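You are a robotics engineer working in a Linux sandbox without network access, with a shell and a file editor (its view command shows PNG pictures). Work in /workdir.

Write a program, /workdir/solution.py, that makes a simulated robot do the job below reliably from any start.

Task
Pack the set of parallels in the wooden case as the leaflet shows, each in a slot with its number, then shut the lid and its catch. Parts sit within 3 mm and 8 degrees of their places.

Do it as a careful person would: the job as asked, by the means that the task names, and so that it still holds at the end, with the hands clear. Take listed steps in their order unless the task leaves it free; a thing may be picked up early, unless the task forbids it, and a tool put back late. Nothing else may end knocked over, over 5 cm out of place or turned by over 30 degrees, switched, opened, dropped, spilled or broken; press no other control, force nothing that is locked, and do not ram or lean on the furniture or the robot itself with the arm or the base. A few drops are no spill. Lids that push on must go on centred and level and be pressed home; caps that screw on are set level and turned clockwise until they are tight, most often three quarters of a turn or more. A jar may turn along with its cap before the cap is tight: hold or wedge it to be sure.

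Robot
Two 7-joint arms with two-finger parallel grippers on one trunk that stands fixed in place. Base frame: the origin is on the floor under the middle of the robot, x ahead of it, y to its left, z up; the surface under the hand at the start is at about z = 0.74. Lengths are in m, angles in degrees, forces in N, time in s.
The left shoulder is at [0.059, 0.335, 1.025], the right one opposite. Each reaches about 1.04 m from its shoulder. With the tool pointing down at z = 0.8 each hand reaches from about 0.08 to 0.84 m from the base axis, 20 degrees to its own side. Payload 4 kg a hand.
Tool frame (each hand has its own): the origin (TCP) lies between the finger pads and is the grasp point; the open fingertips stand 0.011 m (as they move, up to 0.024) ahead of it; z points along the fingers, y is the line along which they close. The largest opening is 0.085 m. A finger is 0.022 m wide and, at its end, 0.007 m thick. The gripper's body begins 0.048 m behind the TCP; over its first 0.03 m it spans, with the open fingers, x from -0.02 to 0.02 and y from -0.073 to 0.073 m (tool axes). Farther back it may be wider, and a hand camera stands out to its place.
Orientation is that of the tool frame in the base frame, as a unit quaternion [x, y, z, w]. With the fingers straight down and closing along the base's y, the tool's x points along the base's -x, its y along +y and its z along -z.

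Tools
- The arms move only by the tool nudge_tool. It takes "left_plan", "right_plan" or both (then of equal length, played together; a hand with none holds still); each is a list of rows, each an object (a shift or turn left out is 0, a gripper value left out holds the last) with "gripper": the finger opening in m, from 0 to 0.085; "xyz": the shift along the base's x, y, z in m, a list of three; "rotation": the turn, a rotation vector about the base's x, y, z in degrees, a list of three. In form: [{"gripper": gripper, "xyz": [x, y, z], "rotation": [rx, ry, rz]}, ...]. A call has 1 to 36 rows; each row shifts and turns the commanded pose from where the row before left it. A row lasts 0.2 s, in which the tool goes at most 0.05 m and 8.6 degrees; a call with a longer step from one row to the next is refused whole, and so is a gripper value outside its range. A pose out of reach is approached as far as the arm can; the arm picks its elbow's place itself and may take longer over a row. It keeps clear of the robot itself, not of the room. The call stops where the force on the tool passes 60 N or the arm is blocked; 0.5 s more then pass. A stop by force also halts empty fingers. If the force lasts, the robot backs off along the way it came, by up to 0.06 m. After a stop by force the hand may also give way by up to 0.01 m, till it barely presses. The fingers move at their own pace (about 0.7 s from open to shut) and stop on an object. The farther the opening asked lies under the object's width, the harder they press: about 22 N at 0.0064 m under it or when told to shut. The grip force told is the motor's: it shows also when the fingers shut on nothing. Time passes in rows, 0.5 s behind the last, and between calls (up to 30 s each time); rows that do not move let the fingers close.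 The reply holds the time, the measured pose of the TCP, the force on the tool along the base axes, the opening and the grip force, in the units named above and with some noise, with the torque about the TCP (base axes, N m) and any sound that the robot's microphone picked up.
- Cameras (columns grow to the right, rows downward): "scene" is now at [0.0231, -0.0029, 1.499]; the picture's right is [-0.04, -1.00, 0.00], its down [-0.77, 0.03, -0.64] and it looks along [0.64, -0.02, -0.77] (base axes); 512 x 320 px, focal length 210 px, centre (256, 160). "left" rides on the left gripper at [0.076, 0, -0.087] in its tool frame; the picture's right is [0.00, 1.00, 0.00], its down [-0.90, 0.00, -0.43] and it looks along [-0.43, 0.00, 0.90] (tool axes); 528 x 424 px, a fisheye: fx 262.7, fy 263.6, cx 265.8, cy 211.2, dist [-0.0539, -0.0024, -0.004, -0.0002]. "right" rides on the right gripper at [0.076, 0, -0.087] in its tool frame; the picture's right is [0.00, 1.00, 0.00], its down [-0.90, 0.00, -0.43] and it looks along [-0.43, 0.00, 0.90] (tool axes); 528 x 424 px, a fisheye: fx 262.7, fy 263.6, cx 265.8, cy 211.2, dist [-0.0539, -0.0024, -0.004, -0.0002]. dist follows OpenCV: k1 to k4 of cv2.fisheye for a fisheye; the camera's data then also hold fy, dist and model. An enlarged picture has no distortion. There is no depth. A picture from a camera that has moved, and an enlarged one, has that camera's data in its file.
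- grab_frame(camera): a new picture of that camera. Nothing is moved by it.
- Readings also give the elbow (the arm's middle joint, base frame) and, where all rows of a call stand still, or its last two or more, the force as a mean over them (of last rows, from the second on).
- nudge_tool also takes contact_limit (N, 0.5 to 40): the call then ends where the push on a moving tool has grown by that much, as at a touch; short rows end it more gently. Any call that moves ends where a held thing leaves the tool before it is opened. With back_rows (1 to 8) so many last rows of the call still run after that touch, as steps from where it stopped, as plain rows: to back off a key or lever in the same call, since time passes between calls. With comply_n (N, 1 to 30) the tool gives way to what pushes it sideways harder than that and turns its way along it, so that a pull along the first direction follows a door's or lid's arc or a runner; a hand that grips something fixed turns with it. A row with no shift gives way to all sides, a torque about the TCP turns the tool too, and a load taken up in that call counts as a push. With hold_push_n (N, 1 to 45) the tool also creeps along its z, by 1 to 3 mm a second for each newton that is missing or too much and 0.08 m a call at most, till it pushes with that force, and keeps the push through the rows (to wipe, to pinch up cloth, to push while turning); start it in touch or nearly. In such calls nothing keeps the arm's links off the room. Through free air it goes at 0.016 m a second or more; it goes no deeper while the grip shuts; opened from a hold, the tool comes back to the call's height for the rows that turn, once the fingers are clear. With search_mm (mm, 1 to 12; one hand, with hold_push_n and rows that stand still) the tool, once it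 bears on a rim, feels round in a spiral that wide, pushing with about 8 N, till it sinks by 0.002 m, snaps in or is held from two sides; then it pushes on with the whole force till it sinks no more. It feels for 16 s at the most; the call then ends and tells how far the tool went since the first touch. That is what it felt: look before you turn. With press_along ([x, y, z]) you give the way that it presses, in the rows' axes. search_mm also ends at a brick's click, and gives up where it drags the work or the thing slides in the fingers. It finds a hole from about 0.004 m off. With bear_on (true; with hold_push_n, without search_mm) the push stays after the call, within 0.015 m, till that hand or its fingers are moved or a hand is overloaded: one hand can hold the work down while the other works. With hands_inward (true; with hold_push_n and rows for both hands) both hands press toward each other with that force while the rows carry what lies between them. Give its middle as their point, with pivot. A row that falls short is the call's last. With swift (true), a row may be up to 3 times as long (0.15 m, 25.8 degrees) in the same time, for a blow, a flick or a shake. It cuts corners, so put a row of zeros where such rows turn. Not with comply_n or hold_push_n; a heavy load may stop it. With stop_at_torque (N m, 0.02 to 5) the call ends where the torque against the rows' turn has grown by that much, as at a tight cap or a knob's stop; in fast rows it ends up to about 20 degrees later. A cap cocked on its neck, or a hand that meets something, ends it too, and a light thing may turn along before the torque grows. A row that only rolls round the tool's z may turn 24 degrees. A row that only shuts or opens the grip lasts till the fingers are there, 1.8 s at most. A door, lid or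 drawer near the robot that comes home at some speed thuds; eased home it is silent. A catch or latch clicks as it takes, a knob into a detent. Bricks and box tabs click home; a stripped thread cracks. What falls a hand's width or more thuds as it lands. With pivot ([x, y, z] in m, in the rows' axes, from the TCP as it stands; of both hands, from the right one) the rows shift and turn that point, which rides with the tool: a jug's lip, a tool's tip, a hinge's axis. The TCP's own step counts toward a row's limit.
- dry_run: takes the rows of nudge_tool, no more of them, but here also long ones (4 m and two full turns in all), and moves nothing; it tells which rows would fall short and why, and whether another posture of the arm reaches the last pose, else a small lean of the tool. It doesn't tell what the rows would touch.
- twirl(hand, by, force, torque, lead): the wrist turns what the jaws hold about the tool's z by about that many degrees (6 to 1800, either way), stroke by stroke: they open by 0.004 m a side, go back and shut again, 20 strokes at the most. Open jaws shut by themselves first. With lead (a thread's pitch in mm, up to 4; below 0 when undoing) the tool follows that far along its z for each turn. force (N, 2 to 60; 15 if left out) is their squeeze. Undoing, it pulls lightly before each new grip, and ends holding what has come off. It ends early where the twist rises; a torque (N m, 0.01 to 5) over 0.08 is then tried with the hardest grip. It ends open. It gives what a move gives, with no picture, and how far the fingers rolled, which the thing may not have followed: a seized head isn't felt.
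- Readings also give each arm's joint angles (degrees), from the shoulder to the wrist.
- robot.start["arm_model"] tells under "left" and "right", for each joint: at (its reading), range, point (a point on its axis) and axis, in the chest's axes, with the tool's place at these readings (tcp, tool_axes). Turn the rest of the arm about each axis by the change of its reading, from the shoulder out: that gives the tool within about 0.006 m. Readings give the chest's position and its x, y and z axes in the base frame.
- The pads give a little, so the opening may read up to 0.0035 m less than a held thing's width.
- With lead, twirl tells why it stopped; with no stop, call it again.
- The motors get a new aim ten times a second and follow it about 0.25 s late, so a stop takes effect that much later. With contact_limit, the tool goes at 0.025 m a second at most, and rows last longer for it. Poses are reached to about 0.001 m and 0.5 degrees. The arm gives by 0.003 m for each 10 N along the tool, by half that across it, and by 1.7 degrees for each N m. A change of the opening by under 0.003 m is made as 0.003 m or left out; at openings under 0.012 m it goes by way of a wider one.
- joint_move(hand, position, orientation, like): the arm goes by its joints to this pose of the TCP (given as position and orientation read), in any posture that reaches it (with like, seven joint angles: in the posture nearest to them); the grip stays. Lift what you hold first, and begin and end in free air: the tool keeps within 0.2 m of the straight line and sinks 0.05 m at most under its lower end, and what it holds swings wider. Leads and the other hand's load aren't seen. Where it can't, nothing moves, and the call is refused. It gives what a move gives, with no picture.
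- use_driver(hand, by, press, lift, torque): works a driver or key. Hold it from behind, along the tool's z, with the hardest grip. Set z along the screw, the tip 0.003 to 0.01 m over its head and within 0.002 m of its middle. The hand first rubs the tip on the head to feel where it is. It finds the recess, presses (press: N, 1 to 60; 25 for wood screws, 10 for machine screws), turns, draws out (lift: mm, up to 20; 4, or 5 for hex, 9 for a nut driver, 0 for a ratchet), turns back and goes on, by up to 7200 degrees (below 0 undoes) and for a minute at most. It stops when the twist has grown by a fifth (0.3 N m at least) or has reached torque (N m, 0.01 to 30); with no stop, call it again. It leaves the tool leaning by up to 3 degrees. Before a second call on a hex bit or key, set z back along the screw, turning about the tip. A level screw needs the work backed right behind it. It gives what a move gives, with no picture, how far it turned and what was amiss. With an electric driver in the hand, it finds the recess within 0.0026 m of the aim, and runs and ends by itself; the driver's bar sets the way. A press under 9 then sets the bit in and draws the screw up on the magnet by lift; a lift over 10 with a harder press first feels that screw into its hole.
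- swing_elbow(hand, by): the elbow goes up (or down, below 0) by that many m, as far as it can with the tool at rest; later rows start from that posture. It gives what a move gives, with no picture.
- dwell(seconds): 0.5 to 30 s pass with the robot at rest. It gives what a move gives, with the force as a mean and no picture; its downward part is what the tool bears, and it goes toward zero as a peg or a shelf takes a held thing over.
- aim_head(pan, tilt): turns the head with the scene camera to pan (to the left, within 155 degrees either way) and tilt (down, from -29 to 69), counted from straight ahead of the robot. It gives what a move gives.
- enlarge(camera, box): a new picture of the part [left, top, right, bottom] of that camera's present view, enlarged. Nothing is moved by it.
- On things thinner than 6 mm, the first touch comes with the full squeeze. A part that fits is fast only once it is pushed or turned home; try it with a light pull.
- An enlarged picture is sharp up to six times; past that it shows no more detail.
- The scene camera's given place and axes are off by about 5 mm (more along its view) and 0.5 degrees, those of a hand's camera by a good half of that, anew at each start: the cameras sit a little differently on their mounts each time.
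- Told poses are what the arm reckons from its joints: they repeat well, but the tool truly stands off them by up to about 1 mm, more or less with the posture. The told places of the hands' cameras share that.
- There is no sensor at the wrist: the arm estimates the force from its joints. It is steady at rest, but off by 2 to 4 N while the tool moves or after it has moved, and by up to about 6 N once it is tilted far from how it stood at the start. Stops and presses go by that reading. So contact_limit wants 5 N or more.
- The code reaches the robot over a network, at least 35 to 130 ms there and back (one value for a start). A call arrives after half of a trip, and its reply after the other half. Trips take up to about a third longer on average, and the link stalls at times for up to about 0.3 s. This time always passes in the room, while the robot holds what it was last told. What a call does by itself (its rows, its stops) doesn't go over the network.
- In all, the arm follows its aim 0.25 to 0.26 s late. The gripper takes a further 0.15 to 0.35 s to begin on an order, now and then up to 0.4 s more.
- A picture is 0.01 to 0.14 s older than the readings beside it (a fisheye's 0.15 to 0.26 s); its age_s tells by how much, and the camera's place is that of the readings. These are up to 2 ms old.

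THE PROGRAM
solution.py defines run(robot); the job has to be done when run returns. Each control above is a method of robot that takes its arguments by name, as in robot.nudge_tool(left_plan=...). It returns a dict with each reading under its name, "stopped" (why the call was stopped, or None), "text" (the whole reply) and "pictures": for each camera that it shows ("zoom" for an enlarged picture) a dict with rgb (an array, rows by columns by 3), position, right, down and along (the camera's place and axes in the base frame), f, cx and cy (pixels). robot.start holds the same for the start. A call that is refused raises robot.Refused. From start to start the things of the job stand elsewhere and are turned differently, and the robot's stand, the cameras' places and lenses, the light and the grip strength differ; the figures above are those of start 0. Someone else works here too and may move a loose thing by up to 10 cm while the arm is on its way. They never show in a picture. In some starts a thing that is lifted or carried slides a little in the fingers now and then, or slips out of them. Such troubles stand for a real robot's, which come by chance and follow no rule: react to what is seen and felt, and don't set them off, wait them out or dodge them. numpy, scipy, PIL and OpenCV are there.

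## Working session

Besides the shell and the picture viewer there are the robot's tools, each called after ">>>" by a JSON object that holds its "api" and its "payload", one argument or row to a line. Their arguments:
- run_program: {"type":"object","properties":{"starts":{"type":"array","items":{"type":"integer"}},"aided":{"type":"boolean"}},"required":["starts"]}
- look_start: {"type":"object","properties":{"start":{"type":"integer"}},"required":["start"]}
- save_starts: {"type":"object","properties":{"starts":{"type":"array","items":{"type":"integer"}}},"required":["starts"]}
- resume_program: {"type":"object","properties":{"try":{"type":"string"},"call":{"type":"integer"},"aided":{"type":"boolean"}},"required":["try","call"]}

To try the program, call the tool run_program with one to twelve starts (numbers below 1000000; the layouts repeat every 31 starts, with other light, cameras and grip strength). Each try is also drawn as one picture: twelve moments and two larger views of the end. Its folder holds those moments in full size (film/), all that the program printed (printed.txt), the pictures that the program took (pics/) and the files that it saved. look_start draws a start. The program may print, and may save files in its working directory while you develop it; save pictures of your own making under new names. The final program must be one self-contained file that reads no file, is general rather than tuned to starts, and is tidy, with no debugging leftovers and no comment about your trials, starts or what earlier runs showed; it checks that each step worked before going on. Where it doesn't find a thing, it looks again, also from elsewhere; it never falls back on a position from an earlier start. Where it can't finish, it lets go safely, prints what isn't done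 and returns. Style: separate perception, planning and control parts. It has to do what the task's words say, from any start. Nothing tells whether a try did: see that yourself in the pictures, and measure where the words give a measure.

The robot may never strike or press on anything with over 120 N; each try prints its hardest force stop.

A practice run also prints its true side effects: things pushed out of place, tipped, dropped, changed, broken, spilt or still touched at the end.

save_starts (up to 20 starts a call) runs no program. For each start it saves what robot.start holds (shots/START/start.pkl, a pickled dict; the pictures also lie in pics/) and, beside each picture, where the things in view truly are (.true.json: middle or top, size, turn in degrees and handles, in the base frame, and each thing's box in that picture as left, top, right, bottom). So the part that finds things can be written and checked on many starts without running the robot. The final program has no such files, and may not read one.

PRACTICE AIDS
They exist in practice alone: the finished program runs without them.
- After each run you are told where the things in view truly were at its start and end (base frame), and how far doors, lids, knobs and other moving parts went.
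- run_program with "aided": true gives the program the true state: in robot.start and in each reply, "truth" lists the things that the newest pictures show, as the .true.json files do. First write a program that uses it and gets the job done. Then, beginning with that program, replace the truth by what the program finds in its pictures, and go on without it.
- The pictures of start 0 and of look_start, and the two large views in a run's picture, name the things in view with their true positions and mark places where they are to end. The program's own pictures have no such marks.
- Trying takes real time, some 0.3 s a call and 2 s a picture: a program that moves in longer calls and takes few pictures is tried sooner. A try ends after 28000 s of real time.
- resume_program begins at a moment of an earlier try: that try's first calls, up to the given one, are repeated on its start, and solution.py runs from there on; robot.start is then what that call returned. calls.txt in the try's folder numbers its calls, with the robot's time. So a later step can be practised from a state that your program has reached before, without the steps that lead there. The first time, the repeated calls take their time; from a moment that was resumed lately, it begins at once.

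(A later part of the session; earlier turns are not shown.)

```bash
cd /workdir && wc -l src/* dev/* solution.py
```

```text
   232 src/00_head.py
   306 src/10_see.py
   330 src/12_see_parts.py
   233 src/20_plan.py
   327 src/22_plan_moves.py
   105 src/24_plan_case.py
   152 src/30_arm.py
   168 src/40_survey.py
   190 src/50_pack.py
   125 src/60_close.py
     4 dev/build.sh
    32 dev/exp1.py
    54 dev/exp2.py
     8 dev/exp3.py
    23 dev/exp4.py
    32 dev/exp5.py
    36 dev/explore_base.py
    34 dev/geo.py
    12 dev/layouts.py
    35 dev/lib.py
    31 dev/log.py
    71 dev/metro.py
    13 dev/mont.py
    18 dev/names.py
    16 dev/odd.py
    14 dev/sim.py
     4 dev/vs.py
     8 dev/vv.py
  2199 solution.py
  4812 total
```

```bash
cd /workdir && cat src/00_head.py src/10_see.py
```

```text
"""Packs a set of parallels into its wooden case, then shuts the lid and its catch.

The order is the leaflet's: oilstone and oil bottle, then the parallels from the tallest
pair (at the hinge) to the lowest, then the lid, then the catch.

The file has four parts: what is known of the things, perception, planning and control.
Lengths are in metres and angles in radians, but for the rows sent to the robot.
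"""
import heapq
import itertools
from dataclasses import dataclass, field, replace
from functools import cached_property, partial

import cv2
import numpy as np
from numpy.lib.stride_tricks import sliding_window_view
from scipy.ndimage import uniform_filter
from scipy.optimize import least_squares, linear_sum_assignment
from scipy.spatial.transform import Rotation

MM = 0.001
DEG = np.pi / 180
UP = np.array([0.0, 0.0, 1.0])


class Trouble(Exception):
    """A step did not work."""


class Lost(Trouble):
    """A part is no longer where it was known to be."""

    def __init__(self, kind, point, how):
        super().__init__(f'the {kind.name} {how}')
        self.kind, self.point = kind, point


# ======================================================================================
# The things and the robot
# ======================================================================================
TABLE_Z = 0.74

# The case's frame: origin in the middle of the insert's top, x along the slots, y to the hinge.
CASE_HALF, INSERT_HALF = np.array([137.3, 97.3]) * MM, np.array([124.6, 89.7]) * MM
CASE_HEIGHT = 28 * MM
INSERT_Z = TABLE_Z + CASE_HEIGHT
RECESS_DEPTH = 8 * MM
SLOT_X, SLOT_PITCH, SLOT_LENGTH, SLOT_WIDTH = 73.9 * MM, 22 * MM, 101.5 * MM, 4.8 * MM
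SIZES = (46, 42, 38, 34, 30, 26, 22, 18)                # the slots' numbers, from the hinge on
SLOT_Y = {size: (3.5 - row) * SLOT_PITCH for row, size in enumerate(SIZES)}
POCKET_Y, POCKET_SIZE = -27.9 * MM, (17.7 * MM, 72.2 * MM)
HOLE_Y, HOLE_RADIUS = 52 * MM, 11.8 * MM
ARROW_SIZE = (6.4 * MM, 7.0 * MM)                       # the triangles beside each number
ARROWS = np.array([[side * SLOT_X + end * 21 * MM, y - 9 * MM, 0.0]
                   for side in (-1, 1) for end in (-1, 1) for y in SLOT_Y.values()])
HINGE = np.array([0.0, 99.0, 0.3]) * MM
LID_OPEN, LID_LENGTH, LID_DEPTH, LID_WALL = 100 * DEG, 196.5 * MM, 48 * MM, 7.5 * MM
HASP_PIVOT = np.array([198.7, 18.0]) * MM               # along the lid, and up from its rim
HASP_LENGTH, HASP_WIDTH = 38 * MM, 26 * MM
HASP_OPEN, HASP_STOP = 80 * DEG, 100 * DEG

RACK_SIZE, RACK_FLOOR_Z = np.array([264.0, 70.0, 15.0]) * MM, TABLE_Z + 7 * MM
FLOORS = np.array([TABLE_Z, RACK_FLOOR_Z, TABLE_Z + RACK_SIZE[2], INSERT_Z - RECESS_DEPTH, INSERT_Z])
LEAFLET_HEIGHT, LEAFLET_LEAN = 0.305, 30 * DEG
CAP_HEIGHT, BOTTLE_SHOULDER = 15 * MM, 19 * MM          # both down from the oil bottle's top

UPPER_ARM, FOREARM, WRIST_TO_TCP = 0.4208, 0.3143, 0.3095
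FINGER_WIDTH, FULL_OPENING = 22 * MM, 85 * MM
CAMERA_PLACE = np.array([0.0763, 0.0, -0.0866])         # in the tool's frame
CAMERA_AXES = np.array([[0.0, -0.9026, -0.4305], [1.0, 0.0, 0.0], [0.0, -0.4305, 0.9026]])


def unit(v):
    return v / np.linalg.norm(v, axis=-1, keepdims=True)


def wrap(angle, period=2 * np.pi):
    return (angle + period / 2) % period - period / 2


def turn(vector):
    """The rotation matrix of a rotation vector, or of several."""
    return Rotation.from_rotvec(vector).as_matrix()


def azimuth(v):
    return np.arctan2(v[..., 1], v[..., 0])


def heading(angle):
    return np.array([np.cos(angle), np.sin(angle), 0.0])


@dataclass
class Frame:
    """A rigid frame: its origin, and its axes as columns."""
    p: np.ndarray
    R: np.ndarray = field(default_factory=lambda: np.eye(3))

    @staticmethod
    def level(x, y, z, yaw=0.0):
        return Frame(np.array([x, y, z], float), turn(yaw * UP))

    @property
    def yaw(self):
        return azimuth(self.R[:, 0])

    def __call__(self, points):
        return self.p + np.asarray(points) @ self.R.T

    def local(self, points):
        return (np.asarray(points) - self.p) @ self.R

    def __matmul__(self, other):
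        return Frame(self(other.p), self.R @ other.R)

    def inverse(self):
        return Frame(-self.p @ self.R, self.R.T)

    def shifted(self, by):
        return Frame(self.p + by, self.R)

    def turned(self, vector, about):
        spin = turn(vector)
        return Frame(about + spin @ (self.p - about), spin @ self.R)


@dataclass
class Box:
    frame: Frame
    half: np.ndarray

    @staticmethod
    def spanning(frame, low, high):
        low, high = np.array(low, float), np.array(high, float)
        return Box(frame @ Frame((low + high) / 2), (high - low) / 2)

    def grown(self, by):
        return Box(self.frame, self.half + by)

    def distance(self, points):
        d = np.abs(self.frame.local(points)) - self.half
        return np.linalg.norm(np.maximum(d, 0), axis=-1) + np.minimum(d.max(axis=-1), 0)

    def hides(self, eye, points):
        """Whether the sight line from the eye to each point runs through the box."""
        start, way = self.frame.local(eye), (points - eye) @ self.frame.R + 1e-12
        low, high = np.sort([(-self.half - start) / way, (self.half - start) / way], axis=0)
        return np.maximum(low.max(axis=-1), 0) < np.minimum(high.min(axis=-1), 1)

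    def points(self, step=np.inf):
        """Its corners, or points all through it."""
        ticks = [np.linspace(-h, h, int(2 * h / step) + 2) for h in self.half]
        return self.frame(np.array(list(itertools.product(*ticks))))


@dataclass(frozen=True)
class Kind:
    """A kind of part. Its frame has the origin in the middle of its top, and x along it."""
    name: str
    size: tuple             # length, width and height
    top: tuple              # length and width of the top face
    seats: tuple            # x, y and turn of its places in the case
    colours: tuple
    is_round: bool = False

    @property
    def height(self):
        return self.size[2]

    def box(self, frame):
        return Box(frame @ Frame(-self.height / 2 * UP), np.array(self.size) / 2)

    def seat(self, k):
        x, y, yaw = self.seats[k]
        return Frame.level(x, y, self.height - RECESS_DEPTH, yaw)


STONE = Kind('oilstone', (70 * MM, 16 * MM, 20 * MM), (70 * MM, 16 * MM),
             ((0, POCKET_Y, np.pi / 2),), ('stone',))
BOTTLE = Kind('oil bottle', (22 * MM, 22 * MM, 44 * MM), (12.4 * MM, 12.4 * MM),
              ((0, HOLE_Y, 0),), ('cap', 'oil'), is_round=True)
PARALLELS = {size: Kind(f'{size} mm parallel', (100 * MM, 4 * MM, size * MM), (100 * MM, 4 * MM),
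                        ((-SLOT_X, y, 0), (SLOT_X, y, 0)), ('steel',))
             for size, y in SLOT_Y.items()}

# How much redder and bluer than the green bench top things are, as logarithms.
HUES = {'bench': (0.0, 0.0), 'insert': (0.12, 0.13), 'steel': (0.24, 0.08), 'rack': (-0.05, 0.5),
        'wood': (0.48, -0.25), 'stone': (0.85, -0.28), 'cap': (0.8, 0.03), 'oil': (0.68, -0.58)}


@dataclass(eq=False)
class Part:
    kind: Kind
    frame: Frame
    seat: int = None        # which of its kind's seats it is packed in
    astray: bool = False    # whether it had to be searched for

    def box(self):
        return self.kind.box(self.frame)


def case_box(case):
    return Box.spanning(case, np.r_[-CASE_HALF, -CASE_HEIGHT], np.r_[CASE_HALF, 0])


def lid_frame(case, angle):
    """The lid opened by `angle`: origin on the hinge, axes like the case's when it is shut."""
    return case @ Frame(HINGE, turn([-angle, 0.0, 0.0]))


def hasp_frame(case, lid, angle):
    """The hasp raised by `angle` from the lid's front: origin on its pivot, -y along it."""
    pivot = np.array([0.0, -HASP_PIVOT[0], HASP_PIVOT[1]])
    return lid_frame(case, lid) @ Frame(pivot, turn([np.pi / 2 - angle, 0.0, 0.0]))


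def tip_reach(opening):
    """How far the fingertips stand ahead of the TCP; they swing back as the fingers open."""
    link, out = 57.2 * MM, opening / 2 - 5 * MM
    return 24 * MM - 0.93 * (link - np.sqrt(link ** 2 - out ** 2))


def finger_boxes(tool, opening):
    """The two fingers, the links behind them and the palm."""
    gap, tip = opening / 2 / MM + 0.3, tip_reach(opening) / MM
    spans = np.array([[[-12, gap, tip - 40], [12, gap + 14, tip + 1]],
                      [[-20, gap, -80], [20, gap + 40, tip - 40]],
                      [[-20, 0, -80], [20, 40, -46]]]) * MM
    return [Box.spanning(tool @ Frame.level(0, 0, 0, side), *span) for side in (0, np.pi) for span in spans]


# ======================================================================================
# Perception
# ======================================================================================
def hues(rgb):
    """How red and how blue colours are against their green."""
    rgb = np.log(np.asarray(rgb, np.float32) + 12)
    return rgb[..., [0, 2]] - rgb[..., 1:2]


def bench_tint(rgb):
    """The hue of the green bench top in a camera; all other hues are told from it."""
    hue = hues(cv2.blur(rgb, (3, 3))).reshape(-1, 2)
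    tint = np.median(hue[(hue[:, 0] < -0.15) & (hue[:, 1] < 0)], axis=0)
    for _ in range(3):
        tint = np.median(hue[np.linalg.norm(hue - tint, axis=1) < 0.07], axis=0)
    return tint


class View:
    """One picture with its camera, which sits off its told place by the frame `mount`."""

    def __init__(self, picture, mount=None, tint=None, fingers=()):
        self.rgb = picture['rgb']
        axes = np.array([picture['right'], picture['down'], picture['along']]).T
        self.told = Frame(np.array(picture['position']), Rotation.from_matrix(axes).as_matrix())
        self.camera = self.told if mount is None else self.told @ mount
        self.focal = np.array([picture['f'], picture.get('fy', picture['f'])])
        self.centre = np.array([picture['cx'], picture['cy']]) - 0.5
        self.lens = picture['dist'] if picture.get('model') == 'fisheye' else None
        self.tint, self.fingers = tint, list(fingers)

    def pixels(self, seen):
        """The pixels of points given in the camera's frame."""
        if self.lens is None:
            return self.centre + self.focal * seen[..., :2] / np.maximum(seen[..., 2:], 1e-4)
        off = np.linalg.norm(seen[..., :2], axis=-1, keepdims=True) + 1e-9
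        angle = np.minimum(np.arctan2(off, seen[..., 2:]), 1.4)
        bent = angle * np.polyval(np.r_[self.lens[::-1], 1.0], angle ** 2)
        return self.centre + self.focal * bent * seen[..., :2] / off

    def project(self, points):
        return self.pixels(self.camera.local(points))

    def at_height(self, points, z):
        """Where the sight lines to the points pass at a height."""
        sight = points - self.camera.p
        return self.camera.p + sight * (z - self.camera.p[2]) / sight[..., 2:]

    def shows(self, points, screens=(), border=2):
        """Whether points lie in the picture, hidden neither by the fingers nor by the screens."""
        pixels, size = self.project(points), np.array(self.rgb.shape[1::-1])
        shown = np.all((pixels > border) & (pixels < size - 1 - border), axis=-1)
        for box in self.fingers + list(screens):
            shown &= ~box.hides(self.camera.p, points)
        return shown

    def sample(self, image, points):
        """An image of this view at a two-dimensional array of points; zero outside it."""
        return cv2.remap(image, self.project(points).astype(np.float32), None, cv2.INTER_LINEAR)

    def colours(self, points):
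        return self.sample(self.rgb.astype(np.float32), points)

    @cached_property
    def nearest_hues(self):
        rgb = cv2.GaussianBlur(self.rgb.astype(np.float32), (0, 0), 1.0)
        misses = np.linalg.norm(hues(rgb)[:, :, None] - self.tint - list(HUES.values()), axis=-1)
        return np.where(rgb.max(axis=-1) > 35, misses.argmin(axis=-1), -1)

    def mask(self, colours):
        """An image that is 1 where the picture has one of the named colours."""
        return np.float32(np.isin(self.nearest_hues, [list(HUES).index(name) for name in colours]))

    @cached_property
    def slopes(self):
        """The products xx, xy and yy of how the colours change along x and y of the picture."""
        rgb = cv2.GaussianBlur(np.log(self.rgb.astype(np.float32) + 25), (0, 0), 1.1)
        y, x = np.gradient(rgb, axis=(0, 1))
        return np.dstack([(a * b).mean(axis=-1) for a, b in ((x, x), (x, y), (y, y))])

    def edges(self, points, along):
        """How clearly, from 0 to 1, an edge runs through the points in the given directions."""
        u, v = np.moveaxis(unit(self.project(points + MM * along) - self.project(points) + 1e-9), -1, 0)
        xx, xy, yy = np.moveaxis(self.sample(self.slopes, points), -1, 0)
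        astray = np.clip(u * u * xx + 2 * u * v * xy + v * v * yy, 0, xx + yy)
        slope = np.maximum(np.sqrt(xx + yy - astray) - np.sqrt(astray), 0)
        return slope / (slope + 0.06)

    @cached_property
    def lines(self):
        """The long straight lines in an enlarged picture, each as the rays to its two ends."""
        finder, rgb = cv2.createLineSegmentDetector(cv2.LSD_REFINE_STD, 0.6), self.rgb.astype(np.float32)
        images = [90 * (brightness(rgb) - 2.7), 100 * (hues(cv2.blur(rgb, (3, 3)))[..., 0] + 1)]
        found = [finder.detect(np.clip(image, 0, 255).astype(np.uint8))[0] for image in images]
        ends = np.vstack([np.zeros((0, 1, 4))] + [f for f in found if f is not None]).reshape(-1, 2, 2)
        ends = ends[np.argsort(-np.linalg.norm(ends[:, 0] - ends[:, 1], axis=1))[:110]]
        return np.dstack([(ends - self.centre) / self.focal, np.ones(ends.shape[:2])]) @ self.camera.R.T


class Patch:
    """A rectangle in a frame's xy plane, as a grid on which pictures are laid flat."""

    def __init__(self, frame, half, step):
        self.frame, self.step = frame, step
        self.count = np.round(np.array(half) / step).astype(int)
        x, y = np.meshgrid(*[np.arange(-n, n + 1) * step for n in self.count])
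        self.xy = np.stack([x, y], axis=-1)
        self.points = frame(np.stack([x, y, 0 * x], axis=-1))

    def point(self, column, row):
        return self.frame(np.r_[(np.array([column, row]) - self.count) * self.step, 0.0])


def brightness(rgb):
    return np.log(rgb.mean(axis=-1) + 12.0).astype(np.float32)


def peak(scores):
    """The height of a score map's peak, and its column and row to a fraction of a cell."""
    row, column = np.unravel_index(np.argmax(scores), scores.shape)
    place = []
    for line, k in ((scores[row], column), (scores[:, column], row)):
        inner = 0 < k < len(line) - 1
        bend = 2 * line[k] - line[k - 1] - line[k + 1] if inner else 0.0
        place.append(k + (0.5 * (line[k + 1] - line[k - 1]) / bend if bend > 0 else 0.0))
    return scores[row, column], place


def spread(mask, cells):
    return cv2.dilate(mask.astype(np.uint8), np.ones((2 * cells + 1,) * 2, np.uint8)) > 0


# ---- fitting outlines -----------------------------------------------------------------
# An outline is an array of [point, direction of the edge there], in a thing's own frame.
def trace(lines, count):
    """The outline along some straight lines, each given by its two ends."""
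    start, end = np.array(lines, float).swapaxes(0, 1)
    along = unit(end - start)
    points = np.linspace(start + MM * along, end - MM * along, count, axis=1)
    return np.stack(np.broadcast_arrays(points, along[:, None]), axis=2).reshape(-1, 2, 3)


def sides(corners):
    return list(zip(corners, np.roll(corners, 1, axis=0)))


def rectangle(x, y):
    return np.array([[x, y, 0], [-x, y, 0], [-x, -y, 0], [x, -y, 0]])


def climb(score, size):
    """The best of a few numbers between -3 and 3, by differential evolution from zero."""
    random = np.random.default_rng(0)
    xs = np.clip(random.normal(0, 1.3, (1500, size)), -3, 3) * (random.random((1500, size)) < 0.6)
    scores = score(xs)
    for step in 0.4 * 0.78 ** np.arange(18):
        best = np.argsort(-scores)[:40]
        a, b, c = xs[random.choice(best, (3, 350))]
        young = np.where(random.random(a.shape) < 0.7, a, b) + random.random((350, 1)) ** 2 * (b - c)
        young = np.clip(young + random.normal(0, step, a.shape) * (random.random(a.shape) < 0.5), -3, 3)
        xs, scores = np.vstack([xs[best], young]), np.r_[scores[best], score(young)]
    return xs[np.argmax(scores)]


def fit_outline(views, outlines, frame, freedom, screens=()):
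    """The frame near the given one that lays the outlines on the pictures' edges.

    `freedom` says how far it is likely off: three shifts and three turns in its own axes.
    Also returned is how clearly each point of the outlines then shows.
    """
    outlines = [o[view.shows(frame(o[:, 0]), screens)] for view, o in zip(views, outlines)]
    if min(len(o) for o in outlines) < 8:
        return frame, np.zeros(1)

    def support(xs):
        origins = frame(xs[:, None, :3] * freedom[:3])
        axes = (frame.R @ turn(xs[:, 3:] * freedom[3:])).transpose(0, 2, 1)
        return np.hstack([view.edges(origins + o[:, 0] @ axes, o[:, 1] @ axes)
                          for view, o in zip(views, outlines)])

    x = climb(lambda xs: support(xs).mean(axis=1) - 0.015 * np.log1p(xs ** 2).sum(axis=1), 6)
    fitted = frame @ Frame(x[:3] * freedom[:3], turn(x[3:] * freedom[3:]))
    log(fit=(outlines, fitted, support(x[None])[0]))
    return fitted, support(x[None])[0]


def leeway(x, y, z, roll, pitch, yaw):
    """A freedom for a fit, from millimetres and degrees."""
    return np.array([x * MM, y * MM, z * MM, roll * DEG, pitch * DEG, yaw * DEG])


# ---- the case -------------------------------------------------------------------------
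def case_patterns(step):
    """The open case from above: the shades of its insert, and where it is of wood."""
    fine = Patch(Frame(np.zeros(3)), (CASE_HALF + 10 * MM) // step * step, step / 4)
    x, y = np.abs(fine.xy[..., 0]), fine.xy[..., 1]
    shade = np.ones(x.shape, np.float32)
    for slot_y in SLOT_Y.values():
        shade[(np.abs(x - SLOT_X) < 24 * MM) & (np.abs(y - slot_y + 8.3 * MM) < 2.8 * MM)] = 0.8
        shade[(np.abs(x - SLOT_X) < SLOT_LENGTH / 2) & (np.abs(y - slot_y) < SLOT_WIDTH / 2)] = 0
    shade[(x < POCKET_SIZE[0] / 2) & (np.abs(y - POCKET_Y) < POCKET_SIZE[1] / 2)] = 0
    shade[np.hypot(x, y - HOLE_Y) < HOLE_RADIUS] = 0
    wood = (x < CASE_HALF[0]) & (y > -CASE_HALF[1]) & (np.abs(fine.xy) > INSERT_HALF).any(axis=-1)
    return [cv2.GaussianBlur(np.float32(pattern), (0, 0), 2.5)[::4, ::4] for pattern in (shade, wood)]


def match_case(view, around, half, yaws, step):
    """The best place for the open case near a frame, and how well it fits (up to 1)."""
    shade, wood = case_patterns(step)
    inner = (slice(int(20 * MM / step), -int(20 * MM / step)),) * 2
    patch = Patch(around, (half, half), step)
    rgb = view.colours(patch.points)
    light, warmth = brightness(rgb), np.log((rgb[..., 0] + 12) / (rgb[..., 2] + 12))
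    flat = np.dstack([np.clip(light - cv2.GaussianBlur(light, (0, 0), 20 * MM / step), -0.6, 0.3),
                      np.clip(warmth - view.tint[0] + view.tint[1], 0.4, 0.8)]).astype(np.float32)
    noise = np.random.default_rng(0).normal(0, 0.01, flat.shape).astype(np.float32)
    middle, best = tuple(patch.count.astype(float)), (-1.0, None)
    for yaw in yaws:
        turned = noise + cv2.warpAffine(flat, cv2.getRotationMatrix2D(middle, yaw / DEG, 1),
                                        light.shape, borderValue=(0.0, 0.4))
        score, place = peak(cv2.matchTemplate(turned[inner][..., 0], shade[inner], cv2.TM_CCOEFF_NORMED)
                            + cv2.matchTemplate(turned[..., 1], wood, cv2.TM_CCOEFF_NORMED))
        if score / 2 > best[0]:
            shift = (np.array(place) + np.array(wood.shape[::-1]) // 2 - patch.count) * step
            best = score / 2, around @ Frame.level(0, 0, 0, yaw) @ Frame(np.r_[shift, 0.0])
    return best


def find_case(view):
    """The open case anywhere on the bench, or None."""
    bench = Frame.level(0.65, 0.0, INSERT_Z)
    _, rough = match_case(view, bench, 0.47, np.arange(0, 360, 3) * DEG, 3 * MM)
    yaws = [side + k * DEG for side in (0, np.pi) for k in range(-3, 4)]
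    score, case = match_case(view, rough, 0.2, yaws, 1.5 * MM)
    return case if score > 0.4 else None


def case_outline():
    """The printed triangles, with two points on each side, and the border of the insert."""
    width, height = ARROW_SIZE
    arrow = np.array([[-width / 2, -height / 3, 0], [width / 2, -height / 3, 0], [0, 2 * height / 3, 0]])
    return np.vstack([trace(sides(place + arrow), 5).reshape(3, 5, 2, 3)[:, 1::2].reshape(-1, 2, 3)
                      for place in ARROWS] + [trace(sides(rectangle(*INSERT_HALF)), 20)])


def refine_case(view, case, near, screens, calibrated=True):
    """The case's frame to a few tenths of a millimetre around a point of it, or None."""
    about = Frame(case.local(near) * [1, 1, 0])
    outline = case_outline() - [about.p, np.zeros(3)]
    level = Frame(np.r_[case.p[:2], INSERT_Z], case.R)
    freedom = leeway(2, 2, 0.4, 0, 0, 0.6) if calibrated else leeway(2, 2, 3, 0.3, 0.3, 0.6)
    fitted, support = fit_outline([view], [outline], level @ about, freedom, screens)
    return fitted @ about.inverse() if np.sum(support > 0.3) >= max(20, 0.75 * len(support)) else None


def refine_shut_case(view, case):
    """The case's frame by the top of its shut lid, or None if the lid is not seen to be shut."""
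    outline = trace(sides(rectangle(*CASE_HALF) + LID_DEPTH * UP), 30)
    fitted, support = fit_outline([view], [outline], case, leeway(3, 3, 0.5, 0, 0, 1))
    log('  shut', show(case.inverse() @ fitted), len(support), np.mean(support > 0.3))
    return fitted if np.sum(support > 0.3) >= max(30, 0.7 * len(support)) else None


def find_arrows(view, case, search):
    """Which of the insert's printed triangles show near their places, and at which pixels."""
    step, (width, height) = 0.2 * MM, ARROW_SIZE
    fine = Patch(Frame(np.zeros(3)), (4.6 * MM, 4.8 * MM), step / 4)
    rise = fine.xy[..., 1] / height + 1 / 3 + 0.1
    inside = (rise > 0) & (np.abs(fine.xy[..., 0]) < width / 2 * (1 - rise))
    pattern = cv2.GaussianBlur(np.float32(~inside), (0, 0), 6)[::4, ::4]
    mask = np.float32(spread(inside, 16) & (rise < 0.95))[::4, ::4]
    lift = np.array([0.0, 0.1 * height, 0.0])
    found, pixels = [], []
    for k in np.flatnonzero(view.shows(case(ARROWS), border=12)):
        patch = Patch(case @ Frame(ARROWS[k] + lift), fine.count * fine.step + search, step)
        flat = view.colours(patch.points).mean(axis=-1)
        scores = cv2.matchTemplate(flat, pattern, cv2.TM_CCOEFF_NORMED, mask=mask)
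        score, place = peak(np.nan_to_num(scores, nan=0.0, posinf=0.0, neginf=0.0))
        if score > 0.82 and 0 < min(place) and max(place) < len(scores) - 1:
            middle = patch.point(*(place + np.array(pattern.shape[::-1]) // 2))
            found.append(k)
            pixels.append(view.project(middle - case.R @ lift))
    return np.array(found, int), np.array(pixels).reshape(-1, 2)


def fit_mount(views, cases):
    """How a hand's camera sits off its told place, from views of the case at several turns."""
    arrows = [find_arrows(view, case, 1.5 * MM) for view, case in zip(views, cases)]
    doubt = np.concatenate([[3 * MM] * 3, [0.3 * DEG] * 3, [0.1] * 3,
                            np.tile([0.5 * MM] * 3 + [0.08 * DEG] * 3, len(views))])

    def frames(x):
        x = x * doubt
        case = Frame.level(*cases[0].p[:2] + x[6:8], INSERT_Z, cases[0].yaw + x[8])
        strays = [Frame(stray[:3], turn(stray[3:])) for stray in x[9:].reshape(-1, 6)]
        return Frame(x[:3], turn(x[3:6])), case, strays

    def misses(x):
        mount, case, strays = frames(x)
        seen = [view.pixels((view.told @ stray @ mount).local(case(ARROWS[found]))) - pixels
                for view, stray, (found, pixels) in zip(views, strays, arrows)]
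        return np.r_[np.concatenate(seen).ravel() / 0.3, x]

    return frames(least_squares(misses, np.zeros(len(doubt))).x)[:2]
```

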